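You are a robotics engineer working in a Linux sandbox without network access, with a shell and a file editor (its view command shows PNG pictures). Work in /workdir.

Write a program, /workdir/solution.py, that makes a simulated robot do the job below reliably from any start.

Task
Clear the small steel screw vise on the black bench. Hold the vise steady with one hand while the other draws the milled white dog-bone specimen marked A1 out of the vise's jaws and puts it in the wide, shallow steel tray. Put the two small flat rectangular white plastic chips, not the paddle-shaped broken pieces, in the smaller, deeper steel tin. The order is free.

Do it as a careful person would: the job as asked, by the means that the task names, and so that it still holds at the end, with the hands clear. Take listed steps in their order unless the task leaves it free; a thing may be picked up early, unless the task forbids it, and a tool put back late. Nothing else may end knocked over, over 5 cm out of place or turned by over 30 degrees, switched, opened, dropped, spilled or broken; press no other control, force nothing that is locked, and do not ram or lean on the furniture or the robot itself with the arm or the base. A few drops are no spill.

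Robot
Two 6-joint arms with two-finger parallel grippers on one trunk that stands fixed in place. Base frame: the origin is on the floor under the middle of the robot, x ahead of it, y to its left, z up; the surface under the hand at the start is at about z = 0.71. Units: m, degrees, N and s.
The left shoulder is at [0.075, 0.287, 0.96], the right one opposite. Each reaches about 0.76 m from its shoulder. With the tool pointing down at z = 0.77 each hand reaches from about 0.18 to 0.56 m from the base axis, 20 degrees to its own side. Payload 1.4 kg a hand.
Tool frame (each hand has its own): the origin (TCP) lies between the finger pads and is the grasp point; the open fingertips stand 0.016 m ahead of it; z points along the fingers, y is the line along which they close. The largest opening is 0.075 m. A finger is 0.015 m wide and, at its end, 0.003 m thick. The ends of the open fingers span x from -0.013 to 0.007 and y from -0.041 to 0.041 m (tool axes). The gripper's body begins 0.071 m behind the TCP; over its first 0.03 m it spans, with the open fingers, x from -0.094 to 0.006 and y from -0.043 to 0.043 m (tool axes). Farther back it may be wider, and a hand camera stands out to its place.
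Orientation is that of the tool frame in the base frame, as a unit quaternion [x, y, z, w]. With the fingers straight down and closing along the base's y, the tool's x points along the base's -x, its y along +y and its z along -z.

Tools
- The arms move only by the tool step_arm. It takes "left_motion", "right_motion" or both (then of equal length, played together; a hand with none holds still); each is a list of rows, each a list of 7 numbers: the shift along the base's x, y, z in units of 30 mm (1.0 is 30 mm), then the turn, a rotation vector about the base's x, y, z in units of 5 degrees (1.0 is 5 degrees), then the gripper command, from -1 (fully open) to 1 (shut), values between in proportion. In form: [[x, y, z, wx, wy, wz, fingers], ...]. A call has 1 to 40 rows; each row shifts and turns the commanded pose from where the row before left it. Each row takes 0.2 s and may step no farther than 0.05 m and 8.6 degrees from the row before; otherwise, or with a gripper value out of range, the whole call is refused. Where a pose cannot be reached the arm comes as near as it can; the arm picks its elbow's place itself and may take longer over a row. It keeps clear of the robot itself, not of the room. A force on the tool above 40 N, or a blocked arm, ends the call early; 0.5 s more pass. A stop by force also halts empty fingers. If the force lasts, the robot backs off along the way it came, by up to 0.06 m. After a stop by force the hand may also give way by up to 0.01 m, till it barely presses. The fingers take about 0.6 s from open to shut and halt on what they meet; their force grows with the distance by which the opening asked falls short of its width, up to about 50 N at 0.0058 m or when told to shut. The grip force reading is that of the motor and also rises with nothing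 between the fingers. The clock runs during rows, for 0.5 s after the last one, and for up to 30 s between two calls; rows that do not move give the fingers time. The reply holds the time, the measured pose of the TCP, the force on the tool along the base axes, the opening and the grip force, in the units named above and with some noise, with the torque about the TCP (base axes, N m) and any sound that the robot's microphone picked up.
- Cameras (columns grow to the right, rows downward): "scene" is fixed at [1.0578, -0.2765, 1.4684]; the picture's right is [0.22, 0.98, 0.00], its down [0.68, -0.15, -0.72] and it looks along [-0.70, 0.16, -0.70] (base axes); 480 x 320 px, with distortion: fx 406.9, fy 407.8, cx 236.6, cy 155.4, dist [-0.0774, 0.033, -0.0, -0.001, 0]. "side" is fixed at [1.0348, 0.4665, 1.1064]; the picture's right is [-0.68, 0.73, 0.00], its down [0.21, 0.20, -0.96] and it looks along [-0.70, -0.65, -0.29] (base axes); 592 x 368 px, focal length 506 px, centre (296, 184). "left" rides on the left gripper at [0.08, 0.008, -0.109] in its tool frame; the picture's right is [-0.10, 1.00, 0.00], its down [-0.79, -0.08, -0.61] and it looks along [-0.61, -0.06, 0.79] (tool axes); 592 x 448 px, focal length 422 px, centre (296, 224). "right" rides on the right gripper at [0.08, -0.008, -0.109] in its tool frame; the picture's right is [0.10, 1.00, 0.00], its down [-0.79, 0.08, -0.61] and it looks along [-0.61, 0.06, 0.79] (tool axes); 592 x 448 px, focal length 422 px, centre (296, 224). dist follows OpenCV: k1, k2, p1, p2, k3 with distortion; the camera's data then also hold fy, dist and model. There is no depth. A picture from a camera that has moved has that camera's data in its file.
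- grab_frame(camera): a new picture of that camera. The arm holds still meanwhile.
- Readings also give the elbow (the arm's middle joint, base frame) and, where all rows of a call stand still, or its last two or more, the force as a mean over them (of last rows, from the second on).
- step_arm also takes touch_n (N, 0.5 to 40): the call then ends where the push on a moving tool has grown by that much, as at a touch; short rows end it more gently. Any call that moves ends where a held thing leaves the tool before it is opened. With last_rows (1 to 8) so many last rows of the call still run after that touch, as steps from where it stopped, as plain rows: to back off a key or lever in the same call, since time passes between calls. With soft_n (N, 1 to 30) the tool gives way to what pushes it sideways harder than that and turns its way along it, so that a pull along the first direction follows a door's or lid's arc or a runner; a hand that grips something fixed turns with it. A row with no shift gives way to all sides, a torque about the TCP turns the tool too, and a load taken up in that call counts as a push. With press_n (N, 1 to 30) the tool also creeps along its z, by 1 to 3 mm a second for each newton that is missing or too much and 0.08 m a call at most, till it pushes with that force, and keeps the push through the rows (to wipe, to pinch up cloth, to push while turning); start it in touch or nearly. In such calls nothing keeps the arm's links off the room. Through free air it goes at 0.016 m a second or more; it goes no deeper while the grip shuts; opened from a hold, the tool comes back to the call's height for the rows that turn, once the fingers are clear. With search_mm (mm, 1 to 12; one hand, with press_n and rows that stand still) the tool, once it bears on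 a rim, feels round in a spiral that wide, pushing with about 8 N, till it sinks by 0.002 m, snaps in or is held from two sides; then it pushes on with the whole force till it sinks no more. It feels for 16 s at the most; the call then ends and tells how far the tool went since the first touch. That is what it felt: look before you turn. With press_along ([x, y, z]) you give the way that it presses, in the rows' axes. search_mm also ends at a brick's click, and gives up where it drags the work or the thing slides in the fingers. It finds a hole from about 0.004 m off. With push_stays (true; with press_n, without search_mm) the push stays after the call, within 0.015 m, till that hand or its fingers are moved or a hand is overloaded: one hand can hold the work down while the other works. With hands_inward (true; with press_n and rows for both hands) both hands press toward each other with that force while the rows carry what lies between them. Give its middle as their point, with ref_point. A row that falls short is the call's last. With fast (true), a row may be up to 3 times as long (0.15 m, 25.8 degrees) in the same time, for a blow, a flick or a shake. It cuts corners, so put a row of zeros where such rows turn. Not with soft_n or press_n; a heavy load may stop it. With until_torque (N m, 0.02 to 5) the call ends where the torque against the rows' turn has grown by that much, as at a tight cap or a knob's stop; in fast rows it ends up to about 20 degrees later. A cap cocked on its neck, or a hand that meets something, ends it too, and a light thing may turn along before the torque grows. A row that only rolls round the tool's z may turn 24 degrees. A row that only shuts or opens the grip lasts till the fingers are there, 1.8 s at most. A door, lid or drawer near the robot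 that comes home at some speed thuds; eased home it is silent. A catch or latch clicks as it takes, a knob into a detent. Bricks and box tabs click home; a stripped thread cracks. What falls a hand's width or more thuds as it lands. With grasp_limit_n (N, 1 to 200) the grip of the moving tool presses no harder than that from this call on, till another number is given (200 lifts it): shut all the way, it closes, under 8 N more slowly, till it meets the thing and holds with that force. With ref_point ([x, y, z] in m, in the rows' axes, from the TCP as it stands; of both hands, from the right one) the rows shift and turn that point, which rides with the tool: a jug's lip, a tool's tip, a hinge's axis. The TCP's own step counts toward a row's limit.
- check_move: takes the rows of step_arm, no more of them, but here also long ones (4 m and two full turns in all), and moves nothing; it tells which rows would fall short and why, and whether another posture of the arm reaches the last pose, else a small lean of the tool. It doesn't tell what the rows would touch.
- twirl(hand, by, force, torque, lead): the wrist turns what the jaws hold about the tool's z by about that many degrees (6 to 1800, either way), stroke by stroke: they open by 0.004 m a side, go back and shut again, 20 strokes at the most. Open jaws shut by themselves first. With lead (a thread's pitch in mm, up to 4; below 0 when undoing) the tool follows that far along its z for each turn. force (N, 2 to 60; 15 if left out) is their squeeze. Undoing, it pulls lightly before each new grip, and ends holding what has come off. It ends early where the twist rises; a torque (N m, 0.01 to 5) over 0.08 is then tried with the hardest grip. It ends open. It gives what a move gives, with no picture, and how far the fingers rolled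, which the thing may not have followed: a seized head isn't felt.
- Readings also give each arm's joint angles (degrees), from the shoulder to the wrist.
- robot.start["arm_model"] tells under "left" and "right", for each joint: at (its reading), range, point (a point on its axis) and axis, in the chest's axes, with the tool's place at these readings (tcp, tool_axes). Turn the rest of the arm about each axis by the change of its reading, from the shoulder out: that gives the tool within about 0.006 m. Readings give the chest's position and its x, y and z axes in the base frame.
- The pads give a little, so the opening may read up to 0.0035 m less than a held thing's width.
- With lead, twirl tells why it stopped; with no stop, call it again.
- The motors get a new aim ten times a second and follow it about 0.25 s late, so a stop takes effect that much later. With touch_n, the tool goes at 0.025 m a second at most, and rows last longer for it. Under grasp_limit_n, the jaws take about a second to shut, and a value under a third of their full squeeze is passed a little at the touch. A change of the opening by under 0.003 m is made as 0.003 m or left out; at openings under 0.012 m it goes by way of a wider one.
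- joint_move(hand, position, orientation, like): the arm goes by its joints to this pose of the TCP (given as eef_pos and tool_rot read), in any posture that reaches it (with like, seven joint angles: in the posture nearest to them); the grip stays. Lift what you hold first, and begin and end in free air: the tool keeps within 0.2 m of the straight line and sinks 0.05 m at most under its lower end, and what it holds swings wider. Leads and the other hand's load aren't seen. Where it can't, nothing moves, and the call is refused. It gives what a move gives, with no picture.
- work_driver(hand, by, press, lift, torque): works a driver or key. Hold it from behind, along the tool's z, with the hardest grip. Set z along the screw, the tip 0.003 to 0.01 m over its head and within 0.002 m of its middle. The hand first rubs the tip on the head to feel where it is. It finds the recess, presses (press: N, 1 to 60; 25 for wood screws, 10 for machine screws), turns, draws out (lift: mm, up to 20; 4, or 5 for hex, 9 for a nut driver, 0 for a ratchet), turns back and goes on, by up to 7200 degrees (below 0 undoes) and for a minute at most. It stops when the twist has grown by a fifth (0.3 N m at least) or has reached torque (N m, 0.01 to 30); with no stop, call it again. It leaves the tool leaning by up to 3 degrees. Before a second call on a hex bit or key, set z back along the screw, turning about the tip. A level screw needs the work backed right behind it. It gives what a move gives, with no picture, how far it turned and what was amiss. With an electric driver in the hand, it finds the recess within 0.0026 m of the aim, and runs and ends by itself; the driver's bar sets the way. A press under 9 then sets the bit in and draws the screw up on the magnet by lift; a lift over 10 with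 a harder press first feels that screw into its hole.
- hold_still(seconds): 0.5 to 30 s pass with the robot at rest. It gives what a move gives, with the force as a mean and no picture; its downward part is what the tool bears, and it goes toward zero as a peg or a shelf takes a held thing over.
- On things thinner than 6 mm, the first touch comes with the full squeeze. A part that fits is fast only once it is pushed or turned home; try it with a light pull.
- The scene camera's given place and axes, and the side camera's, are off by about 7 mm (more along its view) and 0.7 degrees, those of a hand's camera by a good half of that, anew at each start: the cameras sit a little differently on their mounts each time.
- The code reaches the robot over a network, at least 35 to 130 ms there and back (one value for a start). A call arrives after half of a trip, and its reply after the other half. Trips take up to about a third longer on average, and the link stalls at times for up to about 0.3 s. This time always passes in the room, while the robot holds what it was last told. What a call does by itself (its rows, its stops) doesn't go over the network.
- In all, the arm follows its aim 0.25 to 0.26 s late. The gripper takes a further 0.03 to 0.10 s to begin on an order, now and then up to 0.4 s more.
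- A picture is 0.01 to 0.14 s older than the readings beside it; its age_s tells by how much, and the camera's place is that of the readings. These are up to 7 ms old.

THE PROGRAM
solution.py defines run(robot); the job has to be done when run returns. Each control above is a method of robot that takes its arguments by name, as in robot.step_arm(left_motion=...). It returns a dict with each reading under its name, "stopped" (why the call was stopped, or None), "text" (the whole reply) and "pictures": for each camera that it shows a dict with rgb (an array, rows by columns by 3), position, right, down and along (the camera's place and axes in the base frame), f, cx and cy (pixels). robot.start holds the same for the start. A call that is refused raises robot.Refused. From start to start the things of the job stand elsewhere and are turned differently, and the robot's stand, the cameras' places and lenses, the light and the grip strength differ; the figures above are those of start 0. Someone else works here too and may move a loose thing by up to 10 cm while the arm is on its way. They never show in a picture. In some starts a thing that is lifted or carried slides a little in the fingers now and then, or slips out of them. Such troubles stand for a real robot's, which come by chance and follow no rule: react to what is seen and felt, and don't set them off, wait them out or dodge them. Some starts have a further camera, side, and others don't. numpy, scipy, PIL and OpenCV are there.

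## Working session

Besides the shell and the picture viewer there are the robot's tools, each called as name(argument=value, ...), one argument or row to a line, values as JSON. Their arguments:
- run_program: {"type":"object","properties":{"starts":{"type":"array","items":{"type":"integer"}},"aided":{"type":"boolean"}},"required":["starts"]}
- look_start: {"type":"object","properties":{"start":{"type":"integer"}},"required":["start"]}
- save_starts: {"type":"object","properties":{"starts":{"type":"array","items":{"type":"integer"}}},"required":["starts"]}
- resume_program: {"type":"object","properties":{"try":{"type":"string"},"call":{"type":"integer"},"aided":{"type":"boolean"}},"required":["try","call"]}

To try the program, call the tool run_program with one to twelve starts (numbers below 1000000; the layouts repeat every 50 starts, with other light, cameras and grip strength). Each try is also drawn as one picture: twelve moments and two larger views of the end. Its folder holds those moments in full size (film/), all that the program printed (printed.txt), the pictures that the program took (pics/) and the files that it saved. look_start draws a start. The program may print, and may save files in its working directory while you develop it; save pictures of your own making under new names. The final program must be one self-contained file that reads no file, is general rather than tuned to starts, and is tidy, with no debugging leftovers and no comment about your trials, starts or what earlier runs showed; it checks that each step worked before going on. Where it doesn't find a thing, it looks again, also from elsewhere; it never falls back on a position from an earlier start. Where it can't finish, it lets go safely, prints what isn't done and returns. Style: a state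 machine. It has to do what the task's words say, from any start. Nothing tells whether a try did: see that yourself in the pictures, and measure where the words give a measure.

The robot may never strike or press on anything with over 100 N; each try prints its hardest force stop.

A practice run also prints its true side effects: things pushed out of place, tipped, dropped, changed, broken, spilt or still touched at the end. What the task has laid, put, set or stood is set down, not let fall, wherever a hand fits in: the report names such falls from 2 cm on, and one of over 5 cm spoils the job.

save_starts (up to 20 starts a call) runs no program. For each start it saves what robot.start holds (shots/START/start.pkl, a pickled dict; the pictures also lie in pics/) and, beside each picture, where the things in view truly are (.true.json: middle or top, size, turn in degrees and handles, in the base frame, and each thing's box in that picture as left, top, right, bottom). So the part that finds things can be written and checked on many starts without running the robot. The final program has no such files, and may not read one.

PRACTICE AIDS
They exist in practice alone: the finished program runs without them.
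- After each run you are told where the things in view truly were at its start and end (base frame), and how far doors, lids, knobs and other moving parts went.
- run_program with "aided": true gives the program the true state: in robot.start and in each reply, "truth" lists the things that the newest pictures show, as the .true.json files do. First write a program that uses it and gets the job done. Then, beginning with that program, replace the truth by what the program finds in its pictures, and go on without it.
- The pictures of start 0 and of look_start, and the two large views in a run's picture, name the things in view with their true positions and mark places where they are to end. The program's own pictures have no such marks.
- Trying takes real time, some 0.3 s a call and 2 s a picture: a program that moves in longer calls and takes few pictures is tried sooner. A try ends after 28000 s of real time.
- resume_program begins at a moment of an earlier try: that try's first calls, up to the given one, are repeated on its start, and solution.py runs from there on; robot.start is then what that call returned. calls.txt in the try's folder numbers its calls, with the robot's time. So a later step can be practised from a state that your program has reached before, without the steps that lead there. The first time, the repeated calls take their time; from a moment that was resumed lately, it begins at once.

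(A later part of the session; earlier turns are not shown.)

View /workdir/runs/042_start405/film.png

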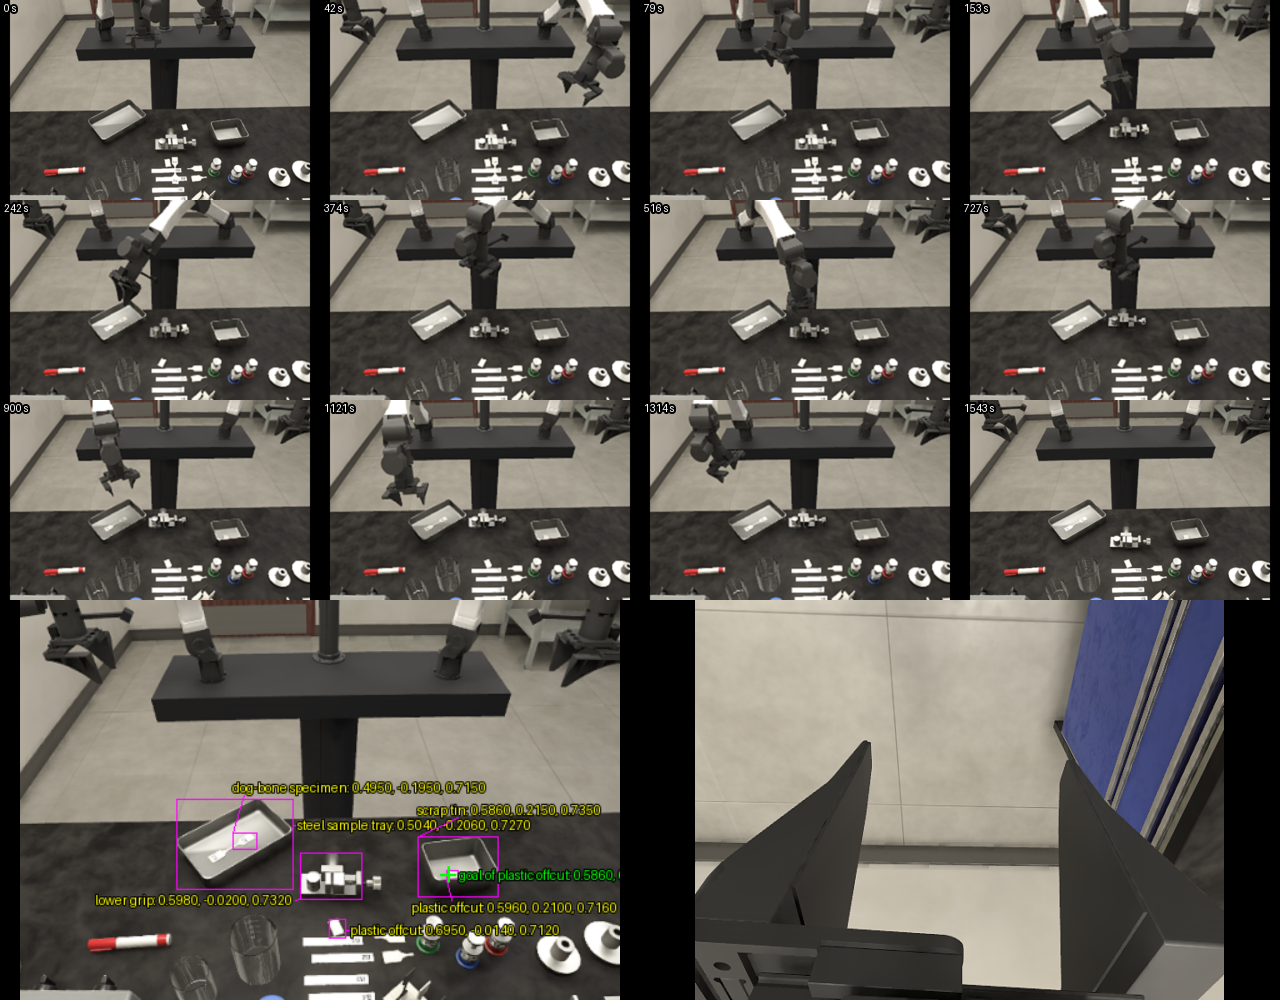

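```bash
cd /workdir && awk '/^ *#31[4-9]|^ *#3[2-6][0-9]|STATE|PLAN|SETBACK/' runs/042_start405/dev.txt | awk '/#314/,/#369/' | cut -c1-190 | head -90
```

```text
STATE assign chip 1 right #314
   PLAN grip left chip 2 (674 8 13.4 y-36 l0 t49) s1.5/1.9/1.4 w18 o38 c8.2 sp6 0.2s
   PLAN drag left chip 2 (669 -1 19.8 y87 l-38 t-7) s1.4/1.7/1.4 w[-46.  66.] o0 c9.9 sp15 0.8s
STATE take chip 2 left #314
   PLAN grip left chip 2 (674 8 13.4 y-36 l0 t49) s1.5/1.9/1.4 w18 o38 c8.2 sp6 0.2s
      #315 559s l n11 d[201.7  -9.9  -9.2] -> (628 28 165.7 y-36 l0 t50) w38.1 g0 F[-4.  1.  2.]  
      #316 561s l n11 d[  46.1  -21.8 -101.9] -> (673 9 54.9 y-36 l0 t49) w38.1 g0 F[-14.   6.   1.]  
      #317 563s l n3 d[ 0.5 -0.9  8.6] -> (669 10 53.0 y-36 l-0 t48) w38.1 g0 F[-5.  3.  0.]  
      #319 564s l n3 d[-0.2  0.1 20. ] -> (670 10 65.2 y-36 l-0 t48) w38.1 g0 F[ 0.  0. -2.]  
      #320 566s l n5 d[-1.6  0.2 40. ] -> (657 15 88.2 y-36 l-1 t44) w38.1 g0 F[-4.  2. -3.] stopped in row 5 (left hand): the force on the tool passed its limit at 40 N (the readings are fr
SETBACK a move was stopped in row 5 (left hand): the force on the tool passed its limit at 40 N (the readings are from after the stop); the commanded pose is now the measured one
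STATE recover chip 2 left #320
STATE let_go chip 2 left #320
      #321 569s l n9 d[-44.9  23.3  71.3] -> (621 32 182.7 y-36 l-0 t47) w38.1 g0 F[ 8. -4.  1.]  
STATE choose chip 2 left #321
STATE locate chip 2 left #321
STATE assign chip 2 left #321
   PLAN grip left chip 2 (674 8 13.5 y-37 l-0 t49) s1.7/2.1/1.8 w18 o36 c8.4 sp5 0.2s
   PLAN drag left chip 2 (673 3 19.7 y89 l-38 t-6) s1.6/2.0/1.8 w[-29.  50.] o0 c10.6 sp13 0.8s
   PLAN grip right chip 2 (682 -11 12.2 y51 l0 t56) s1.6/1.9/1.3 w30 o48 c59.8 sp5 0.2s
STATE take chip 2 left #321
   PLAN grip left chip 2 (674 8 13.4 y-36 l0 t49) s1.7/2.1/1.8 w18 o37 c8.3 sp6 0.2s
      #322 571s l n3 d[  6.6  -2.4 -21.9] -> (628 29 160.9 y-36 l0 t50) w38.1 g0 F[ 5. -2.  0.]  
      #323 574s l n11 d[ 46.1 -23.4 -97.2] -> (672 9 64.5 y-36 l0 t50) w38.1 g0 F[-11.   5.  -1.]  
      #324 575s l n3 d[ 1.3 -1.4 -1.1] -> (678 7 74.5 y-36 l0 t51) w38.1 g0 F[-14.   6.   2.]  
      #326 577s l n3 d[-0.2  0.1 20. ] -> (677 8 84.2 y-36 l0 t50) w38.1 g0 F[ 3. -1. -0.]  
      #327 579s l n9 d[-44.7  22.2  75.6] -> (631 28 156.3 y-36 l0 t50) w38.1 g0 F[ 9. -5. -0.]  
      #328 582s l n12 d[-68.4  36.2   9.7] -> (559 66 171.4 y-65 l24 t16) w75.0 g0 F[ 3. -1. -2.]  
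   PLAN grip left chip 2 (674 7 13.4 y-36 l0 t49) s1.4/1.7/1.5 w18 o38 c8.4 sp5 0.2s
      #330 586s l n12 d[ 66.  -36.4   0.7] -> (629 28 177.9 y-35 l2 t50) w38.1 g0 F[-2.  0.  1.]  
      #331 589s l n12 d[  45.8  -22.9 -114.1] -> (676 7 62.4 y-36 l-0 t50) w38.1 g0 F[-15.   7.   2.]  
      #332 590s l n3 d[-1.5  0.7  0.9] -> (669 9 48.4 y-36 l-0 t48) w38.1 g0 F[-4.  2. -0.]  
      #333 591s l n2 d[  4.7  -2.2 -13.5] -> (679 5 49.2 y-36 l0 t51) w38.1 g0 F[-11.   6.   2.]  
      #334 592s l n2 d[ -4.4   2.7 -14.8] -> (675 7 35.2 y-35 l-0 t49) w38.1 g0 F[0. 0. 0.]  
      #335 593s l n2 d[-0.4 -0.1 -8.7] -> (673 6 23.8 y-36 l-0 t49) w38.1 g0 F[-1.  1. -0.]  
      #336 594s l n2 d[ 1.   0.8 -4.1] -> (674 8 22.7 y-36 l0 t49) w38.1 g0 F[-7.  4.  2.]  
      #337 595s l n2 d[-0.1 -0.3 -4. ] -> (675 8 13.6 y-36 l-0 t50) w38.1 g0 F[ 8. -4.  0.]  
      #338 596s l n2 d[-0.4 -0.2 -4. ] -> (675 7 13.2 y-36 l-0 t50) w38.1 g0 F[ 9. -5. -0.]  
      #339 597s l n2 d[-0.4 -0.  -4.1] -> (673 7 9.1 y-36 l0 t49) w38.1 g0 F[12. -6. -3.]  
      #340 598s l n2 d[ 1.1  0.6 -4. ] -> (676 7 12.1 y-36 l0 t50) w38.1 g0 F[-20.  10.   6.]  
      #341 599s l n2 d[-1.7  0.5 -4.2] -> (677 6 9.5 y-36 l0 t51) w38.1 g0 F[13. -6. -3.] stopped in row 2 (left hand): the force on the tool passed its limit at 40 N (the readings are from 
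SETBACK a move was stopped in row 2 (left hand): the force on the tool passed its limit at 40 N (the readings are from after the stop); the commanded pose is now the measured one
STATE recover chip 2 left #341
STATE let_go chip 2 left #341
      #342 600s l n3 d[-0.2  0.1 20. ] -> (676 7 28.3 y-36 l-0 t50) w38.1 g0 F[ 9. -4. -2.]  
      #343 602s l n5 d[ 0.5 -1.1 40.2] -> (677 6 66.1 y-35 l0 t51) w38.1 g0 F[14. -7. -3.]  
      #344 604s l n5 d[-0.5 -0.4 40.1] -> (678 4 105.7 y-36 l0 t51) w38.1 g0 F[10. -4. -2.]  
      #345 606s l n8 d[-42.3  22.7  53.8] -> (636 24 166.2 y-36 l0 t51) w38.1 g0 F[ 9. -4.  0.]  
STATE choose chip 2 left #345
STATE locate chip 2 left #345
      #346 609s l n12 d[-72.   41.6   1.1] -> (561 67 177.4 y-66 l25 t16) w75.0 g0 F[ 5. -3.  1.]  
STATE assign chip 2 left #347
   PLAN grip left chip 3 (678 5 13.3 y-33 l0 t50) s1.7/1.8/1.4 w18 o37 c49.2 sp5 0.2s
   PLAN drag left chip 3 (674 1 20.7 y91 l-35 t-15) s1.7/1.6/1.4 w[-60.  53.] o0 c9.5 sp11 0.9s
   PLAN grip right chip 3 (682 -13 12.1 y52 l0 t57) s2.1/2.4/1.3 w30 o49 c60.3 sp5 0.2s
STATE drag chip 3 left #347
   PLAN drag left chip 3 (672 2 20.7 y91 l-35 t-15) s1.7/1.6/1.4 w[-66.  45.] o0 c9.3 sp13 0.9s
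      #348 618s l n28 d[ 79.  -49.8  -3.8] -> (643 15 174.6 y90 l-36 t-14) w0.0 g44 F[-4.  1.  1.]  
      #349 621s l n11 d[  29.6  -14.1 -103.6] -> (673 2 66.9 y92 l-35 t-15) w0.0 g44 F[-8.  4.  1.]  
      #350 622s l n3 d[-0.9  0.2  3.7] -> (671 3 63.1 y91 l-34 t-15) w0.0 g44 F[-12.   5.   1.]  
   PLAN drag left chip 3 (673 2 20.7 y91 l-35 t-15) s1.3/1.4/1.4 w[-66.  45.] o0 c9.4 sp12 0.9s
      #352 624s l n3 d[2.9 0.2 7.6] -> (673 1 70.3 y91 l-35 t-15) w0.0 g44 F[-6.  3.  1.]  
      #353 625s l n2 d[  1.    1.1 -15. ] -> (677 1 66.2 y92 l-36 t-16) w0.0 g44 F[ 7. -4.  0.]  
      #354 626s l n2 d[ -3.2   1.7 -15.2] -> (674 2 51.6 y91 l-35 t-15) w0.0 g44 F[ 7. -3.  0.]  
      #355 627s l n2 d[  0.    0.2 -12.4] -> (672 4 36.5 y91 l-35 t-15) w0.0 g44 F[-8.  4.  3.]  
      #356 628s l n2 d[ 1.3 -1.3 -6.3] -> (675 1 30.2 y91 l-36 t-15) w0.0 g44 F[-5.  3.  1.]  
      #357 629s l n2 d[-1.2  0.9 -4.1] -> (670 4 18.9 y91 l-35 t-15) w0.0 g43 F[ 6. -2. -2.]  
      #358 630s l n2 d[ 3.  -1.3  0.2] -> (674 3 22.7 y92 l-36 t-15) w0.0 g44 F[-6.  2.  2.]  
      #359 631s l n2 d[-0.2 -0.4 -4. ] -> (676 1 23.6 y91 l-36 t-15) w0.0 g44 F[-10.   3.   2.]  
      #360 632s l n2 d[-2.   0.9 -4.1] -> (675 2 22.1 y91 l-36 t-15) w0.0 g44 F[-0.  2.  1.]  
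      #361 633s l n2 d[-1.7  0.5 -4. ] -> (674 2 17.4 y91 l-36 t-15) w0.0 g44 F[ 4. -2.  0.]  
      #362 638s l n22 d[-64.1  47.3  -0.8] -> (611 44 14.8 y92 l-36 t-16) w0.0 g44 F[ 4. -4. -2.]  
STATE let_go chip 3 left #362
      #363 640s l n3 d[-0.2  0.1 20. ] -> (601 47 21.8 y91 l-34 t-15) w0.0 g44 F[ 2. -1. -2.]  
      #364 641s l n5 d[ 8.6 -3.7 40.6] -> (608 46 56.2 y91 l-35 t-15) w0.0 g44 F[ 0. -0. -2.]  
      #365 643s l n5 d[ 1.2 -2.4 40.3] -> (614 43 97.3 y92 l-37 t-16) w0.0 g45 F[ 3. -1. -2.]  
      #366 645s l n7 d[-3.6  0.7 62.7] -> (610 43 158.9 y92 l-37 t-16) w0.0 g44 F[-0. -0. -3.]  
STATE choose chip 3 left #366
STATE locate chip 3 left #366
      #367 650s l n24 d[-69.8  35.2 -12.7] -> (537 80 176.7 y-38 l7 t21) w75.0 g0 F[ 1. -1.  1.]  
      #368 652s l n4 d[  0.7  -0.9 -34.4] -> (538 79 148.0 y-39 l7 t20) w75.0 g0 F[-1.  1.  2.]  
STATE assign chip 3 left #431
   PLAN grip left chip 4 (675 7 13.4 y-36 l0 t50) s1.6/2.2/1.4 w18 o38 c48.8 sp6 0.2s
   PLAN drag left chip 4 (679 11 20.2 y-140 l37 t-12) s1.6/2.1/1.4 w[-16.  51.] o0 c11.3 sp12 0.9s
   PLAN grip right chip 4 (683 -13 12.1 y51 l0 t57) s1.6/2.0/1.5 w30 o50 c60.2 sp5 0.2s
   PLAN drag right chip 4 (671 -0 20.4 y-90 l36 t-12) s1.5/1.9/1.5 w[-61. -15.] o0 c9.9 sp13 1.1s
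STATE drag chip 4 left #431
   PLAN drag left chip 4 (678 11 20.2 y-140 l37 t-12) s1.6/2.1/1.4 w[-18.  50.] o0 c11.1 sp12 0.8s
   PLAN drag left chip 4 (677 10 20.3 y-140 l36 t-12) s1.2/1.4/1.3 w[-19.  48.] o0 c11.1 sp12 0.9s
STATE let_go chip 4 left #451
```

```bash
cd /workdir && cat tools/rec.py | head -90; cat tools/drags.py
```

```text
# ---- dev recorder
import pickle,time,traceback,functools
np.set_printoptions(precision=3,suppress=True,linewidth=220)
_F=open('dev.txt','w');_LOG=[];_IM=[];_S={'clock':0,'n':0}
def _p(*a):print(*a,file=_F,flush=True)
_KIND={'lower grip':'vise','steel sample tray':'tray','scrap tin':'tin','plastic offcut':'chip','dog-bone specimen':'specimen'}
def _tp(T):
    out=[]
    for t in T or []:
        k=_KIND.get(t['name'])
        if not k:continue
        c=np.array(t['centre'][:2]);y=t['yaw']*DEG
        if k=='vise':y+=np.pi/2
        if k=='specimen':
            o=[u for u in T if u['name']=='specimen half']
            if o:d=np.array(o[0]['centre'][:2])-c;y=np.arctan2(d[1],d[0]);c=c+d/2
            else:y=y+np.pi/2 if t['tilt']>45 else y+np.pi;c=c+.025*heading(np.array(y))[:2]
        out.append((k,np.r_[c,y]))
    return out
def _d(P):
    a=Rotation.from_matrix(P.R@np.diag([-1.,1,-1])).as_euler('ZXY')/DEG
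    return '(%.0f %.0f %.1f y%.0f l%.0f t%.0f)'%(P.p[0]*1e3,P.p[1]*1e3,(P.p[2]-BENCH)*1e3,a[0],a[1],-a[2])
class _Rec:
    def __init__(s,robot):s.robot=robot;s.start=robot.start;s.Refused=robot.Refused;s.r=robot.start
    def step_arm(s,**k):
        r=s.r=s.robot.step_arm(**k);_S['n']+=1;_S['clock']=r['clock'];A=_S['job'].arms;old=A.reading;A.reading=r
        for h in HANDS:
            if h+'_motion' in k:
                m=np.array(k[h+'_motion']);_p('      #%d %.0fs %s n%d d%s -> %s w%.1f g%.0f F%s'%(_S['n'],r['clock'],h[0],len(m),np.round(m[:,:3].sum(0)*30,1),_d(A.pose(h)),r[h+'_grip_width']*1e3,r[h+'_gripper_force'],np.round(r[h+'_contact_force'])),r['stopped'] or '',r.get('sound') or '')
        A.reading=old
        return r
    def grab_frame(s,camera):
        r=s.robot.grab_frame(camera=camera);_S['n']+=1;_S['pic']=r['pictures'][camera];_S['truth']=r.get('truth')
        _LOG.append(({k:v for k,v in s.r.items() if k not in('pictures','truth','arm_model')},camera,r['pictures'][camera],r.get('truth'),_S['n']));return r
    def __getattr__(s,n):return getattr(s.robot,n)
def _wrap(cls,name,after):
    f=getattr(cls,name)
    @functools.wraps(f)
    def g(self,*a,**k):
        t=time.time();r=f(self,*a,**k);after(self,r,a,time.time()-t);return r
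    setattr(cls,name,g)
def _obs(w,seen,a,t):
    v=a[0];TP=_tp(_S['truth']);out=''
    for n in w.shapes:
        e=[(w.filter[n]-p) for k,p in TP if k==kind_of(n)];tag=n+{LYING:'L',CLAMPED:'C'}.get(w.shapes[n],'')
        if n in seen:
            out+=' '+tag+'[%.0f %.0f %.0f]'%(*w.filter[n][:2]*1e3,w.filter[n][2]/DEG)
            if n in _S['pred']:out+='i%.0f'%(1e3*np.linalg.norm((seen_from(w.camera(v),w.thing(n).pose).p-_S['pred'][n])[:2]))
            if e:e=min(e,key=lambda e:np.hypot(*e[:2]));out+='e(%.0f %.0f %.0f)'%(e[0]*1e3,e[1]*1e3,wrap(e[2],w.shapes[n].period)/DEG)
        else:out+=' -'+tag
    _p('   PIC %d #%d %s%s  %.1fs'%(len(_LOG)-1,_S['n'],v.name,out,t))
    im=np.ascontiguousarray(_S['pic']['rgb'][...,::-1]).copy();cam=w.camera(v)
    for n in w.shapes:
        th=w.thing(n);o,sh=w.visible(v,th,n)
        for u in v.project(cam,to_base(th.pose,o[0]))[sh]:cv2.circle(im,(int(u[0]*8),int(u[1]*8)),7,(0,220,0) if n in seen else (0,0,255),-1,cv2.LINE_AA,3)
    cv2.putText(im,'%d %s #%d'%(len(_LOG)-1,v.name,_S['n']),(4,22),0,.8,(0,255,255),2);cv2.imwrite('o%02d.jpg'%(len(_LOG)-1),im)
_o=World.observe
def _observe(w,v,wanted):
    _LOG[-1]+=((w.filter.names.copy(),w.filter.mean.copy(),w.filter.cov.copy(),{n:[k for k in'VISE TRAY TIN CHIP STANDING LYING CLAMPED'.split() if globals()[k] is s][0] for n,s in w.shapes.items()},set(wanted)),)
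    w.filter.reset('wobble',WOBBLE_SIGMA);_S['pred']={n:seen_from(w.camera(v),w.thing(n).pose).p for n in w.shapes};return _o(w,v,wanted)
World.observe=_observe
_wrap(World,'observe',_obs)
_wrap(World,'shows',lambda w,r,a,t:_p('   SHOWS',a[1],r,np.round(a[2],3)))
_wrap(World,'leads',lambda w,r,a,t:_p('   LEADS',a[0].name,a[1],np.round(r,3).tolist()))
def _sig(P,hand,name,pose):
    w=P.world;name=name if name in w.shapes else 'vise';i=w.filter.index(hand+' joints',name);q=inverse(hand,pose)[0]
    def f(x):return seen_from(on_bench(w.filter[name]+x[6:]),forward(hand,q+x[:6])[0]).p
    J=np.array([(f(1e-5*e)-f(0*e))/1e-5 for e in np.eye(9)]).T
    return 's%.1f/%.1f/%.1f'%tuple(1e3*np.sqrt(np.diag(J@w.filter.cov[np.ix_(i,i)]@J.T)))
_wrap(World,'calibrate',lambda w,r,a,t:_p('   CAL',a[0].name,r,w.filter[a[0].name][:3]*1e3))
for _n in('grip','hold','setdown','drag'):
    _wrap(Planner,_n,lambda P,g,a,t,n=_n:_p('   PLAN',n,a[0],a[1] if n!='hold' else '',_d(g.pose),_sig(P,a[0],a[1] if n!='hold' else 'vise',g.pose),'w%s o%.0f c%.1f sp%.0f %.1fs'%(round(g.width*1e3) if n!='drag' else np.round(g.pull[:2]*1e3),g.opening*1e3,g.cost,inverse(a[0],g.pose)[1]*1e3,t)))
def _state(n):
    f=getattr(Job,n)
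    @functools.wraps(f)
    def g(self):
        _p('STATE',n,self.name,self.hand,'#%d'%_S['n'])
        try:return f(self)
        except Setback as e:_p('SETBACK',e);raise
    setattr(Job,n,g)
for _n in 'calibrate choose locate assign hold_vise take put put_back hand_over let_go recover finish drag inspect check_vise slide_vise'.split():
    if hasattr(Job,_n):_state(_n)
def run(robot):
    job=_S['job']=Job(_Rec(robot))
    try:job.run()
    except Exception:_p(traceback.format_exc());print('CRASH',traceback.format_exc()[-300:])
    finally:pickle.dump(_LOG,open('log.pkl','wb'))
import re;exec(open('/workdir/tools/dev.py').read())
for d in sorted(glob.glob('/workdir/runs/0[2-9]*')):
    if not glob.glob(d+'/log.pkl'):continue
    t=open(d+'/dev.txt').read()
    if 'STATE drag' not in t:continue
    LL=pickle.load(open(d+'/log.pkl','rb'))
    for blk in t.split('STATE ')[1:]:
        if not blk.startswith('drag'):continue
        P=re.findall(r'PLAN drag (\w+) .*?\((\S+) (\S+) (\S+) y(\S+) l(\S+) t(\S+)\).* w\[ *(\S+) +(\S+?) *\]',blk)
        M=re.findall(r'#(\d+) \d+s . n(\d+) d\[(.*?)\] -> \((\S+) (\S+) (\S+) ',blk)
        if not P or len(M)<3 or 'SETBACK' in blk:continue
        p=P[-1];n=int(M[-1][0]);c0=np.array([float(p[1]),float(p[2])])/1e3
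        def chips(L):return [q for k,q in tplaces(L[3]) if k=='chip']
        before=[L for L in LL if L[4]<n and L[3] and any(np.hypot(*(q[:2]-c0))<.06 for q in chips(L))]
        after=[L for L in LL if L[4]>n and L[3] and any(np.hypot(*(q[:2]-c0))<.12 for q in chips(L))]
        if not before or not after:print(d[-13:],'?');continue
        b=min(chips(before[-1]),key=lambda q:np.hypot(*(q[:2]-c0)));a=min(chips(after[0]),key=lambda q:np.hypot(*(q[:2]-b[:2])))
        push=sum(float(m[2].split()[2]) for m in M[-5:-1])+float(M[-6][5])-float(M[-2][5]) if len(M)>6 else 0
        print(d[-13:],p[0][0],'y%s l%s t%s'%p[4:7],'pull',p[7],p[8],'moved',np.round((a-b)[:2]*1e3),'z',p[3],M[-2][5],M[-1][5],'push %.0f'%push)
```

```bash
cd /workdir && timeout 500 python3 tools/drags.py 2>&1 | tail -50
```

```text
ns/020_start3 l y-34 l-15 t39 pull -36. 23. moved [-46.  19.] z 22.7 18.8 18.4 push -4
s/024_start24 ?
s/024_start24 ?
s/024_start24 ?
s/024_start24 ?
s/024_start24 ?
s/024_start24 ?
s/024_start24 ?
s/024_start27 l y-8 l-0 t25 pull -32. -29. moved [-29. -17.] z 24.0 21.1 21.1 push -6
ns/024_start5 ?
ns/024_start5 l y-30 l4 t50 pull -3. 33. moved [0. 0.] z 20.9 15.0 12.0 push -13
ns/024_start5 ?
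ns/024_start5 ?
ns/024_start5 l y-8 l-14 t48 pull -38. 65. moved [0. 0.] z 20.7 14.8 12.7 push -11
ns/024_start5 ?
ns/024_start5 ?
ns/024_start5 ?
ns/030_start5 l y-15 l-20 t48 pull -31. 64. moved [-1. 10.] z 21.2 17.8 14.6 push -8
ns/031_start5 l y-53 l21 t46 pull -46. 6. moved [-16.  -2.] z 21.3 18.1 15.4 push -8
/033_start103 l y-39 l-15 t37 pull -36. 21. moved [-34.  14.] z 22.8 19.1 18.6 push -9
/033_start103 l y23 l-4 t23 pull -28. 37. moved [-20.  28.] z 24.0 19.9 19.5 push -6
/035_start121 l y-18 l0 t25 pull -23. 43. moved [-18.  31.] z 24.0 22.8 22.0 push -11
/035_start125 l y-17 l-16 t41 pull -24. 76. moved [ 2. -3.] z 22.4 20.1 14.8 push -11
/035_start125 l y-28 l-10 t45 pull -14. 79. moved [0. 0.] z 22.4 19.3 14.7 push -8
/035_start125 l y-19 l-15 t43 pull -20. 77. moved [0. 3.] z 22.3 19.6 14.6 push -8
/035_start125 l y-36 l-4 t45 pull -12. 79. moved [1. 0.] z 22.5 19.5 14.6 push -12
/035_start125 l y-22 l-8 t44 pull -15. 79. moved [ 3. -2.] z 22.6 19.0 14.7 push -10
/035_start125 l y-25 l-11 t45 pull -10. 79. moved [ 3. -3.] z 22.3 18.7 14.1 push -11
/038_start105 l y-47 l24 t45 pull -57. 49. moved [0. 0.] z 21.3 18.0 15.2 push -10
/038_start105 l y90 l-39 t-17 pull -60. 52. moved [-52.  47.] z 20.3 16.5 16.6 push -11
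/038_start153 l y28 l-13 t19 pull -22. 42. moved [-18.  30.] z 23.7 21.7 21.1 push -12
/038_start175 l y-33 l-9 t45 pull -21. 77. moved [ 0. -3.] z 22.4 22.9 18.3 push -8
/038_start175 l y-29 l-15 t43 pull -13. 78. moved [ 0. -1.] z 22.2 21.7 16.8 push -8
/038_start175 l y-28 l-13 t44 pull -11. 79. moved [0. 1.] z 22.3 21.2 16.3 push -7
/038_start175 l y-38 l-5 t45 pull -13. 77. moved [-1. -2.] z 22.5 20.1 15.6 push -11
/038_start175 l y-30 l-11 t44 pull -6. 73. moved [0. 0.] z 22.4 20.5 16.0 push -10
/038_start175 l y-30 l-7 t44 pull -5. 62. moved [1. 0.] z 22.6 20.7 16.4 push -11
/039_start205 l y53 l-45 t25 pull -45. 66. moved [-10.  13.] z 19.1 18.8 15.4 push -12
/039_start205 l y51 l-41 t19 pull -60. 53. moved [ 4. -2.] z 19.8 18.7 15.0 push -10
/039_start205 l y90 l-39 t-18 pull -56. 44. moved [-10.   9.] z 20.2 23.4 18.7 push -13
/039_start205 l y-50 l18 t47 pull -69. 20. moved [-11.  -3.] z 21.5 18.4 15.2 push -8
/040_start203 l y-38 l-15 t36 pull -37. 22. moved [-38.  16.] z 22.9 19.8 19.2 push -8
/041_start255 l y-135 l37 t-6 pull -28. 64. moved [-15.  57.] z 19.9 17.9 14.3 push -8
/041_start305 l y92 l-37 t-13 pull -62. 50. moved [-13.  12.] z 20.3 19.0 16.1 push -12
/042_start205 l y90 l-36 t-12 pull -63. 48. moved [-50.  44.] z 20.3 18.4 18.4 push -11
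/042_start355 l y92 l-35 t-14 pull -80. -0. moved [-66.   5.] z 20.6 17.1 18.0 push -6
/042_start405 l y91 l-35 t-15 pull -66. 45. moved [ 1. -1.] z 20.7 17.4 14.8 push -10
/042_start405 l y-140 l36 t-12 pull -19. 48. moved [ 3. 22.] z 20.3 15.3 12.7 push -9
```

run_program(
  starts=[30,31,32,33,34,35,36,37,38,39],
  aided=false,
)

```text
start 30: the program ran to its end; ended at 451 s after 254 calls; force stops 0; side effects: none; picture: runs/043_start30/film.png
truly, at the start (base frame, m): lower grip middle [0.607, 0.047, 0.732], turned -90.0 degrees; dog-bone specimen middle [0.694, 0.049, 0.721], turned -94.0 degrees; steel sample tray middle [0.498, -0.169, 0.727], turned 179.0 degrees; plastic offcut middle [0.654, 0.218, 0.712], turned -154.0 degrees; scrap tin middle [0.509, 0.312, 0.735], turned 75.0 degrees; plastic offcut middle [0.684, 0.028, 0.712], turned 64.0 degrees; lower grip clamp screw middle [0.629, 0.127, 0.74], turned to 480.0 degrees (shut 0.0, open 1320.0); lower grip jaw middle [0.63, 0.062, 0.739], slid to 0.002 (shut 0.0, open 0.006); green buffer plunger middle [0.73, 0.187, 0.764], slid to -0.0 (shut 0.0, open 0.019); spring buffer middle [0.73, 0.187, 0.73], turned -68.0 degrees; spent specimen piece middle [0.715, 0.125, 0.711], turned -180.0 degrees; red buffer plunger middle [0.738, 0.3, 0.764], slid to -0.0 (shut 0.0, open 0.019)
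truly, at the end (base frame, m): lower grip middle [0.602, 0.04, 0.732], turned -95.0 degrees; dog-bone specimen middle [0.478, -0.15, 0.724], turned -133.0 degrees; steel sample tray middle [0.498, -0.169, 0.727], turned 179.0 degrees; plastic offcut middle [0.511, 0.307, 0.716], turned 177.0 degrees; scrap tin middle [0.509, 0.312, 0.735], turned 75.0 degrees; plastic offcut middle [0.526, 0.327, 0.718], turned 92.0 degrees
truly, parts that move: lower grip clamp screw turns from 0 (shut) to 1320 (open) degrees: 480 at the start, 477.1 to 480.2 on the way, 477.1 at the end; lower grip jaw slides from 0 (shut) to 6 (open) mm: 2 at the start, 2 to 2 on the way, 2 at the end; green buffer plunger slides from 0 (shut) to 19 (open) mm: -0 at the start, -0 to -0 on the way, -0 at the end; red buffer plunger slides from 0 (shut) to 19 (open) mm: -0 at the start, -0 to -0 on the way, -0 at the end; first strip end turns from 0 (shut) to 90 (open) degrees: 0 at the start, 0 to 0 on the way, 0 at the end; second strip end turns from 0 (shut) to 90 (open) degrees: 0 at the start, 0 to 0 on the way, 0 at the end; blue buffer plunger slides from 0 (shut) to 19 (open) mm: -0 at the start, -0 to -0 on the way, -0 at the end; third strip end turns from 0 (shut) to 90 (open) degrees: 0 at the start, 0 to 0 on the way, 0 at the end

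start 31: the program ran to its end; ended at 428 s after 230 calls; force stops 0; side effects: none; picture: runs/043_start31/film.png
truly, at the start (base frame, m): lower grip middle [0.557, 0.047, 0.732], turned -90.0 degrees; dog-bone specimen middle [0.644, 0.049, 0.721], turned -94.0 degrees; steel sample tray middle [0.499, -0.185, 0.727], turned 144.0 degrees; plastic offcut middle [0.411, 0.247, 0.712], turned -9.0 degrees; scrap tin middle [0.46, 0.363, 0.735], turned -160.0 degrees; plastic offcut middle [0.614, 0.25, 0.712], turned 18.0 degrees; lower grip clamp screw middle [0.579, 0.127, 0.74], turned to 480.0 degrees (shut 0.0, open 1320.0); lower grip jaw middle [0.58, 0.062, 0.739], slid to 0.002 (shut 0.0, open 0.006); green buffer plunger middle [0.68, 0.187, 0.764], slid to -0.0 (shut 0.0, open 0.019)
truly, at the end (base frame, m): lower grip middle [0.558, 0.048, 0.732], turned -92.0 degrees; dog-bone specimen middle [0.471, -0.191, 0.724], turned -80.0 degrees; steel sample tray middle [0.499, -0.185, 0.727], turned 144.0 degrees; plastic offcut middle [0.46, 0.354, 0.716], turned 23.0 degrees; scrap tin middle [0.46, 0.363, 0.735], turned -160.0 degrees
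truly, parts that move: lower grip clamp screw turns from 0 (shut) to 1320 (open) degrees: 480 at the start, 480 to 480 on the way, 480 at the end; lower grip jaw slides from 0 (shut) to 6 (open) mm: 2 at the start, 2 to 2 on the way, 2 at the end; green buffer plunger slides from 0 (shut) to 19 (open) mm: -0 at the start, -0 to -0 on the way, -0 at the end; first strip end turns from 0 (shut) to 90 (open) degrees: 0 at the start, 0 to 0 on the way, 0 at the end; second strip end turns from 0 (shut) to 90 (open) degrees: 0 at the start, 0 to 0 on the way, 0 at the end; blue buffer plunger slides from 0 (shut) to 19 (open) mm: -0 at the start, -0 to -0 on the way, -0 at the end; stirrer plate heat dial turns from 270 (shut) to 0 (open) degrees: 270 at the start, 270 to 270 on the way, 270 at the end; stirrer plate stir dial turns from 0 (shut) to 180 (open) degrees: 0 at the start, 0 to 0 on the way, 0 at the end

start 32: the program ran to its end; ended at 381 s after 210 calls; force stops 0; side effects: none; picture: runs/043_start32/film.png
truly, at the start (base frame, m): lower grip middle [0.607, 0.047, 0.732], turned -90.0 degrees; dog-bone specimen middle [0.694, 0.049, 0.721], turned -94.0 degrees; steel sample tray middle [0.525, -0.246, 0.727], turned -111.0 degrees; plastic offcut middle [0.537, 0.025, 0.712], turned -116.0 degrees; scrap tin middle [0.544, 0.261, 0.735], turned 142.0 degrees; plastic offcut middle [0.51, 0.171, 0.712], turned 81.0 degrees; lower grip clamp screw middle [0.629, 0.127, 0.74], turned to 480.0 degrees (shut 0.0, open 1320.0); lower grip jaw middle [0.63, 0.062, 0.739], slid to 0.002 (shut 0.0, open 0.006); green buffer plunger middle [0.73, 0.187, 0.764], slid to -0.0 (shut 0.0, open 0.019)
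truly, at the end (base frame, m): lower grip middle [0.607, 0.047, 0.732], turned -88.0 degrees; dog-bone specimen middle [0.54, -0.195, 0.715], turned -92.0 degrees; steel sample tray middle [0.525, -0.246, 0.727], turned -111.0 degrees; plastic offcut middle [0.621, 0.245, 0.716], turned -52.0 degrees; scrap tin middle [0.602, 0.25, 0.735], turned 142.0 degrees; plastic offcut middle [0.591, 0.26, 0.716], turned -139.0 degrees
truly, parts that move: lower grip clamp screw turns from 0 (shut) to 1320 (open) degrees: 480 at the start, 480 to 480.1 on the way, 480.1 at the end; lower grip jaw slides from 0 (shut) to 6 (open) mm: 2 at the start, 2 to 2 on the way, 2 at the end; green buffer plunger slides from 0 (shut) to 19 (open) mm: -0 at the start, -0 to -0 on the way, -0 at the end; first strip end turns from 0 (shut) to 90 (open) degrees: 0 at the start, 0 to 0 on the way, 0 at the end; second strip end turns from 0 (shut) to 90 (open) degrees: 0 at the start, 0 to 0 on the way, 0 at the end; blue buffer plunger slides from 0 (shut) to 19 (open) mm: -0 at the start, -0 to -0 on the way, -0 at the end; stirrer plate heat dial turns from 270 (shut) to 0 (open) degrees: 270 at the start, 270 to 270 on the way, 270 at the end; stirrer plate stir dial turns from 0 (shut) to 180 (open) degrees: 0 at the start, 0 to 0 on the way, 0 at the end

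start 33: the program ran to its end; ended at 360 s after 199 calls; force stops 0; side effects: none; picture: runs/043_start33/film.png
truly, at the start (base frame, m): lower grip middle [0.607, -0.003, 0.732], turned -90.0 degrees; dog-bone specimen middle [0.694, -0.001, 0.721], turned -94.0 degrees; steel sample tray middle [0.522, -0.19, 0.727], turned -86.0 degrees; plastic offcut middle [0.466, 0.106, 0.712], turned 101.0 degrees; scrap tin middle [0.529, 0.219, 0.735], turned 33.0 degrees; plastic offcut middle [0.528, 0.011, 0.712], turned -118.0 degrees; lower grip jaw middle [0.63, 0.012, 0.739], slid to 0.002 (shut 0.0, open 0.006); lower grip clamp screw middle [0.629, 0.077, 0.74], turned to 480.0 degrees (shut 0.0, open 1320.0)
truly, at the end (base frame, m): lower grip middle [0.604, -0.004, 0.732], turned -93.0 degrees; dog-bone specimen middle [0.503, -0.211, 0.724], turned -43.0 degrees; steel sample tray middle [0.522, -0.19, 0.727], turned -86.0 degrees; plastic offcut middle [0.521, 0.215, 0.716], turned 133.0 degrees; scrap tin middle [0.529, 0.219, 0.735], turned 33.0 degrees; plastic offcut middle [0.541, 0.225, 0.718], turned -140.0 degrees
truly, parts that move: lower grip jaw slides from 0 (shut) to 6 (open) mm: 2 at the start, 2 to 2 on the way, 2 at the end; lower grip clamp screw turns from 0 (shut) to 1320 (open) degrees: 480 at the start, 480 to 480.1 on the way, 480.1 at the end; green buffer plunger slides from 0 (shut) to 19 (open) mm: -0 at the start, -0 to -0 on the way, -0 at the end; first strip end turns from 0 (shut) to 90 (open) degrees: 0 at the start, 0 to 0 on the way, 0 at the end; second strip end turns from 0 (shut) to 90 (open) degrees: 0 at the start, 0 to 0 on the way, 0 at the end; blue buffer plunger slides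 from 0 (shut) to 19 (open) mm: -0 at the start, -0 to -0 on the way, -0 at the end; red buffer plunger slides from 0 (shut) to 19 (open) mm: -0 at the start, -0 to -0 on the way, -0 at the end; third bench drawer slides from 0 (shut) to 370 (open) mm: 0 at the start, 0 to 0 on the way, 0 at the end

start 34: the program ran to its end; ended at 451 s after 233 calls; force stops 0; side effects: none; picture: runs/043_start34/film.png
truly, at the start (base frame, m): lower grip middle [0.507, 0.047, 0.732], turned -90.0 degrees; dog-bone specimen middle [0.594, 0.049, 0.721], turned -94.0 degrees; steel sample tray middle [0.418, -0.197, 0.727], turned -169.0 degrees; plastic offcut middle [0.436, 0.084, 0.712], turned -23.0 degrees; scrap tin middle [0.481, 0.251, 0.735], turned 93.0 degrees; plastic offcut middle [0.453, 0.139, 0.712], turned -101.0 degrees; lower grip clamp screw middle [0.529, 0.127, 0.74], turned to 480.0 degrees (shut 0.0, open 1320.0); lower grip jaw middle [0.53, 0.062, 0.739], slid to 0.002 (shut 0.0, open 0.006); green buffer plunger middle [0.63, 0.187, 0.764], slid to -0.0 (shut 0.0, open 0.019); red buffer plunger middle [0.638, 0.3, 0.764], slid to -0.0 (shut 0.0, open 0.019); blue buffer plunger middle [0.658, 0.247, 0.764], slid to -0.0 (shut 0.0, open 0.019); spring buffer middle [0.63, 0.187, 0.73], turned -68.0 degrees; spring buffer middle [0.638, 0.3, 0.73], turned -104.0 degrees; spent specimen piece middle [0.615, 0.125, 0.711], turned -180.0 degrees; spring buffer middle [0.658, 0.247, 0.73], turned -81.0 degrees; spent specimen piece middle [0.65, 0.135, 0.711], turned 5.0 degrees
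truly, at the end (base frame, m): lower grip middle [0.508, 0.046, 0.732], turned -91.0 degrees; dog-bone specimen middle [0.396, -0.203, 0.724], turned -74.0 degrees; steel sample tray middle [0.418, -0.197, 0.727], turned -170.0 degrees; plastic offcut middle [0.478, 0.247, 0.716], turned 3.0 degrees; scrap tin middle [0.481, 0.251, 0.735], turned 93.0 degrees; plastic offcut middle [0.482, 0.269, 0.716], turned -1.0 degrees
truly, parts that move: lower grip clamp screw turns from 0 (shut) to 1320 (open) degrees: 480 at the start, 479.9 to 480 on the way, 479.9 at the end; lower grip jaw slides from 0 (shut) to 6 (open) mm: 2 at the start, 2 to 2 on the way, 2 at the end; green buffer plunger slides from 0 (shut) to 19 (open) mm: -0 at the start, -0 to -0 on the way, -0 at the end; red buffer plunger slides from 0 (shut) to 19 (open) mm: -0 at the start, -0 to -0 on the way, -0 at the end; blue buffer plunger slides from 0 (shut) to 19 (open) mm: -0 at the start, -0 to -0 on the way, -0 at the end; first strip end turns from 0 (shut) to 90 (open) degrees: 0 at the start, 0 to 0 on the way, 0 at the end; second strip end turns from 0 (shut) to 90 (open) degrees: 0 at the start, 0 to 0 on the way, 0 at the end; third strip end turns from 0 (shut) to 90 (open) degrees: 0 at the start, 0 to 0 on the way, 0 at the end

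start 35: the program ran to its end; ended at 333 s after 184 calls; force stops 0; side effects: none; picture: runs/043_start35/film.png
truly, at the start (base frame, m): lower grip middle [0.557, -0.003, 0.732], turned -90.0 degrees; dog-bone specimen middle [0.644, -0.001, 0.721], turned -94.0 degrees; steel sample tray middle [0.475, -0.333, 0.727], turned 31.0 degrees; plastic offcut middle [0.406, 0.116, 0.712], turned -45.0 degrees; scrap tin middle [0.549, 0.309, 0.735], turned -172.0 degrees; plastic offcut middle [0.564, 0.206, 0.712], turned 105.0 degrees; lower grip clamp screw middle [0.579, 0.077, 0.74], turned to 480.0 degrees (shut 0.0, open 1320.0); lower grip jaw middle [0.58, 0.012, 0.739], slid to 0.002 (shut 0.0, open 0.006); green buffer plunger middle [0.68, 0.137, 0.764], slid to -0.0 (shut 0.0, open 0.019)
truly, at the end (base frame, m): lower grip middle [0.558, -0.002, 0.732], turned -91.0 degrees; dog-bone specimen middle [0.448, -0.328, 0.724], turned -96.0 degrees; steel sample tray middle [0.475, -0.333, 0.727], turned 31.0 degrees; plastic offcut middle [0.542, 0.307, 0.716], turned -72.0 degrees; scrap tin middle [0.549, 0.309, 0.735], turned -172.0 degrees; plastic offcut middle [0.572, 0.314, 0.716], turned 102.0 degrees; specimen half middle [0.497, -0.334, 0.724], turned -96.0 degrees
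truly, parts that move: lower grip clamp screw turns from 0 (shut) to 1320 (open) degrees: 480 at the start, 479.7 to 480 on the way, 479.7 at the end; lower grip jaw slides from 0 (shut) to 6 (open) mm: 2 at the start, 2 to 2 on the way, 2 at the end; green buffer plunger slides from 0 (shut) to 19 (open) mm: -0 at the start, -0 to -0 on the way, -0 at the end; small spanner jaw slides from 0 (shut) to 12 (open) mm: -0 at the start, -0 to -0 on the way, -0 at the end; first strip end turns from 0 (shut) to 90 (open) degrees: 0 at the start, 0 to 0 on the way, 0 at the end; second strip end turns from 0 (shut) to 90 (open) degrees: 0 at the start, 0 to 0 on the way, 0 at the end; blue buffer plunger slides from 0 (shut) to 19 (open) mm: -0 at the start, -0 to -0 on the way, -0 at the end; red buffer plunger slides from 0 (shut) to 19 (open) mm: -0 at the start, -0 to -0 on the way, -0 at the end

start 36: the program ran to its end; ended at 420 s after 231 calls; force stops 0; side effects: none; picture: runs/043_start36/film.png
truly, at the start (base frame, m): lower grip middle [0.507, 0.047, 0.732], turned -90.0 degrees; dog-bone specimen middle [0.594, 0.049, 0.721], turned -94.0 degrees; steel sample tray middle [0.472, -0.201, 0.727], turned 180.0 degrees; plastic offcut middle [0.358, 0.166, 0.712], turned -149.0 degrees; scrap tin middle [0.506, 0.368, 0.735], turned -49.0 degrees; plastic offcut middle [0.576, 0.245, 0.712], turned 118.0 degrees; lower grip jaw middle [0.53, 0.062, 0.739], slid to 0.002 (shut 0.0, open 0.006); lower grip clamp screw middle [0.529, 0.127, 0.74], turned to 480.0 degrees (shut 0.0, open 1320.0); green buffer plunger middle [0.63, 0.187, 0.764], slid to -0.0 (shut 0.0, open 0.019); red buffer plunger middle [0.638, 0.3, 0.764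], slid to -0.0 (shut 0.0, open 0.019); first strip end middle [0.62, 0.004, 0.711], turned to 0.0 degrees (shut 0.0, open 90.0); blue buffer plunger middle [0.658, 0.247, 0.764], slid to -0.0 (shut 0.0, open 0.019); spring buffer middle [0.63, 0.187, 0.73], turned -68.0 degrees; spring buffer middle [0.638, 0.3, 0.73], turned -104.0 degrees; aluminium strip middle [0.62, 0.054, 0.711], turned -90.0 degrees; medium lab beaker middle [0.66, -0.09, 0.757], turned -80.0 degrees
truly, at the end (base frame, m): lower grip middle [0.508, 0.058, 0.732], turned -87.0 degrees; dog-bone specimen middle [0.44, -0.209, 0.724], turned -75.0 degrees; steel sample tray middle [0.472, -0.201, 0.727], turned 180.0 degrees; plastic offcut middle [0.487, 0.384, 0.716], turned -155.0 degrees; scrap tin middle [0.506, 0.368, 0.735], turned -49.0 degrees; plastic offcut middle [0.514, 0.37, 0.716], turned 114.0 degrees
truly, parts that move: lower grip jaw slides from 0 (shut) to 6 (open) mm: 2 at the start, 2 to 2 on the way, 2 at the end; lower grip clamp screw turns from 0 (shut) to 1320 (open) degrees: 480 at the start, 478.1 to 480.2 on the way, 478.1 at the end; green buffer plunger slides from 0 (shut) to 19 (open) mm: -0 at the start, -0 to -0 on the way, -0 at the end; red buffer plunger slides from 0 (shut) to 19 (open) mm: -0 at the start, -0 to -0 on the way, -0 at the end; first strip end turns from 0 (shut) to 90 (open) degrees: 0 at the start, 0 to 0 on the way, 0 at the end; blue buffer plunger slides from 0 (shut) to 19 (open) mm: -0 at the start, -0 to -0 on the way, -0 at the end; second strip end turns from 0 (shut) to 90 (open) degrees: 0 at the start, 0 to 0 on the way, 0 at the end; third strip end turns from 0 (shut) to 90 (open) degrees: 0 at the start, 0 to 0 on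 the way, 0 at the end

start 37: the program ran to its end; ended at 372 s after 200 calls; force stops 0; side effects: none; picture: runs/043_start37/film.png
truly, at the start (base frame, m): lower grip middle [0.557, -0.003, 0.732], turned -90.0 degrees; dog-bone specimen middle [0.644, -0.001, 0.721], turned -94.0 degrees; steel sample tray middle [0.471, -0.213, 0.727], turned -67.0 degrees; plastic offcut middle [0.394, 0.113, 0.712], turned 95.0 degrees; scrap tin middle [0.435, 0.218, 0.735], turned -7.0 degrees; plastic offcut middle [0.483, 0.113, 0.712], turned -7.0 degrees; lower grip clamp screw middle [0.579, 0.077, 0.74], turned to 480.0 degrees (shut 0.0, open 1320.0); lower grip jaw middle [0.58, 0.012, 0.739], slid to 0.002 (shut 0.0, open 0.006); green buffer plunger middle [0.68, 0.137, 0.764], slid to -0.0 (shut 0.0, open 0.019)
truly, at the end (base frame, m): lower grip middle [0.557, -0.003, 0.732], turned -87.0 degrees; dog-bone specimen middle [0.451, -0.206, 0.724], turned -112.0 degrees; steel sample tray middle [0.471, -0.213, 0.727], turned -67.0 degrees; plastic offcut middle [0.417, 0.219, 0.716], turned 98.0 degrees; scrap tin middle [0.435, 0.218, 0.735], turned -7.0 degrees; plastic offcut middle [0.436, 0.221, 0.716], turned -87.0 degrees
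truly, parts that move: lower grip clamp screw turns from 0 (shut) to 1320 (open) degrees: 480 at the start, 480 to 480.1 on the way, 480.1 at the end; lower grip jaw slides from 0 (shut) to 6 (open) mm: 2 at the start, 2 to 2 on the way, 2 at the end; green buffer plunger slides from 0 (shut) to 19 (open) mm: -0 at the start, -0 to -0 on the way, -0 at the end; small spanner jaw slides from 0 (shut) to 12 (open) mm: -0 at the start, -0 to -0 on the way, -0 at the end; small spanner thumb screw turns from 0 (shut) to 1440 (open) degrees: 0 at the start, 0 to 0 on the way, 0 at the end; first strip end turns from 0 (shut) to 90 (open) degrees: 0 at the start, 0 to 0 on the way, 0 at the end; second strip end turns from 0 (shut) to 90 (open) degrees: 0 at the start, 0 to 0 on the way, 0 at the end; blue buffer plunger slides from 0 (shut) to 19 (open) mm: -0 at the start, -0 to -0 on the way, -0 at the end

start 38: the program ran to its end; ended at 563 s after 302 calls; force stops 0; side effects: none; picture: runs/043_start38/film.png
truly, at the start (base frame, m): lower grip middle [0.607, 0.047, 0.732], turned -90.0 degrees; dog-bone specimen middle [0.694, 0.049, 0.721], turned -94.0 degrees; steel sample tray middle [0.511, -0.3, 0.727], turned -89.0 degrees; plastic offcut middle [0.529, 0.234, 0.712], turned -82.0 degrees; scrap tin middle [0.54, 0.334, 0.735], turned 146.0 degrees; plastic offcut middle [0.526, 0.127, 0.712], turned -63.0 degrees; lower grip jaw middle [0.63, 0.062, 0.739], slid to 0.002 (shut 0.0, open 0.006); lower grip clamp screw middle [0.629, 0.127, 0.74], turned to 480.0 degrees (shut 0.0, open 1320.0)
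truly, at the end (base frame, m): lower grip middle [0.603, 0.037, 0.732], turned -91.0 degrees; dog-bone specimen middle [0.492, -0.252, 0.715], turned 88.0 degrees; steel sample tray middle [0.511, -0.3, 0.727], turned -89.0 degrees; plastic offcut middle [0.544, 0.334, 0.716], turned 42.0 degrees; scrap tin middle [0.54, 0.334, 0.735], turned 146.0 degrees; plastic offcut middle [0.522, 0.348, 0.716], turned 60.0 degrees
truly, parts that move: lower grip jaw slides from 0 (shut) to 6 (open) mm: 2 at the start, 2 to 2 on the way, 2 at the end; lower grip clamp screw turns from 0 (shut) to 1320 (open) degrees: 480 at the start, 478.5 to 480 on the way, 478.5 at the end; green buffer plunger slides from 0 (shut) to 19 (open) mm: -0 at the start, -0 to -0 on the way, -0 at the end; first strip end turns from 0 (shut) to 90 (open) degrees: 0 at the start, 0 to 0 on the way, 0 at the end; second strip end turns from 0 (shut) to 90 (open) degrees: 0 at the start, 0 to 0 on the way, 0 at the end; red buffer plunger slides from 0 (shut) to 19 (open) mm: -0 at the start, -0 to -0 on the way, -0 at the end; blue buffer plunger slides from 0 (shut) to 19 (open) mm: -0 at the start, -0 to -0 on the way, -0 at the end; third strip end turns from 0 (shut) to 90 (open) degrees: 0 at the start, 0 to 0 on the way, 0 at the end
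Setback: the left hand's fingers did not close on the specimen.

start 39: the program ran to its end; ended at 450 s after 244 calls; force stops 0; side effects: none; picture: runs/043_start39/film.png
truly, at the start (base frame, m): lower grip middle [0.557, 0.047, 0.732], turned -90.0 degrees; dog-bone specimen middle [0.644, 0.049, 0.721], turned -94.0 degrees; steel sample tray middle [0.52, -0.282, 0.727], turned -174.0 degrees; plastic offcut middle [0.415, 0.059, 0.712], turned 139.0 degrees; scrap tin middle [0.474, 0.396, 0.735], turned -105.0 degrees; plastic offcut middle [0.536, 0.147, 0.712], turned -23.0 degrees; lower grip clamp screw middle [0.579, 0.127, 0.74], turned to 480.0 degrees (shut 0.0, open 1320.0); lower grip jaw middle [0.58, 0.062, 0.739], slid to 0.002 (shut 0.0, open 0.006); green buffer plunger middle [0.68, 0.187, 0.764], slid to -0.0 (shut 0.0, open 0.019); spring buffer middle [0.68, 0.187, 0.73], turned -68.0 degrees; spent specimen piece middle [0.665, 0.125, 0.711], turned 180.0 degrees; red buffer plunger middle [0.688, 0.3, 0.764], slid to -0.0 (shut 0.0, open 0.019); blue buffer plunger middle [0.708, 0.247, 0.764], slid to -0.0 (shut 0.0, open 0.019); aluminium strip middle [0.67, 0.054, 0.711], turned -90.0 degrees; spring buffer middle [0.688, 0.3, 0.73], turned -104.0 degrees; spent specimen piece middle [0.7, 0.135, 0.711], turned 5.0 degrees
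truly, at the end (base frame, m): lower grip middle [0.565, 0.045, 0.732], turned -85.0 degrees; dog-bone specimen middle [0.491, -0.283, 0.724], turned -88.0 degrees; steel sample tray middle [0.52, -0.282, 0.727], turned -174.0 degrees; plastic offcut middle [0.472, 0.395, 0.716], turned 169.0 degrees; scrap tin middle [0.474, 0.396, 0.735], turned -105.0 degrees
truly, parts that move: lower grip clamp screw turns from 0 (shut) to 1320 (open) degrees: 480 at the start, 479 to 480.2 on the way, 479 at the end; lower grip jaw slides from 0 (shut) to 6 (open) mm: 2 at the start, 2 to 2 on the way, 2 at the end; green buffer plunger slides from 0 (shut) to 19 (open) mm: -0 at the start, -0 to -0 on the way, -0 at the end; red buffer plunger slides from 0 (shut) to 19 (open) mm: -0 at the start, -0 to -0 on the way, -0 at the end; blue buffer plunger slides from 0 (shut) to 19 (open) mm: -0 at the start, -0 to -0 on the way, -0 at the end; first strip end turns from 0 (shut) to 90 (open) degrees: 0 at the start, 0 to 0 on the way, 0 at the end; second strip end turns from 0 (shut) to 90 (open) degrees: 0 at the start, 0 to 0 on the way, 0 at the end; stirrer plate heat dial turns from 270 (shut) to 0 (open) degrees: 270 at the start, 270 to 270 on the way, 270 at the end
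```

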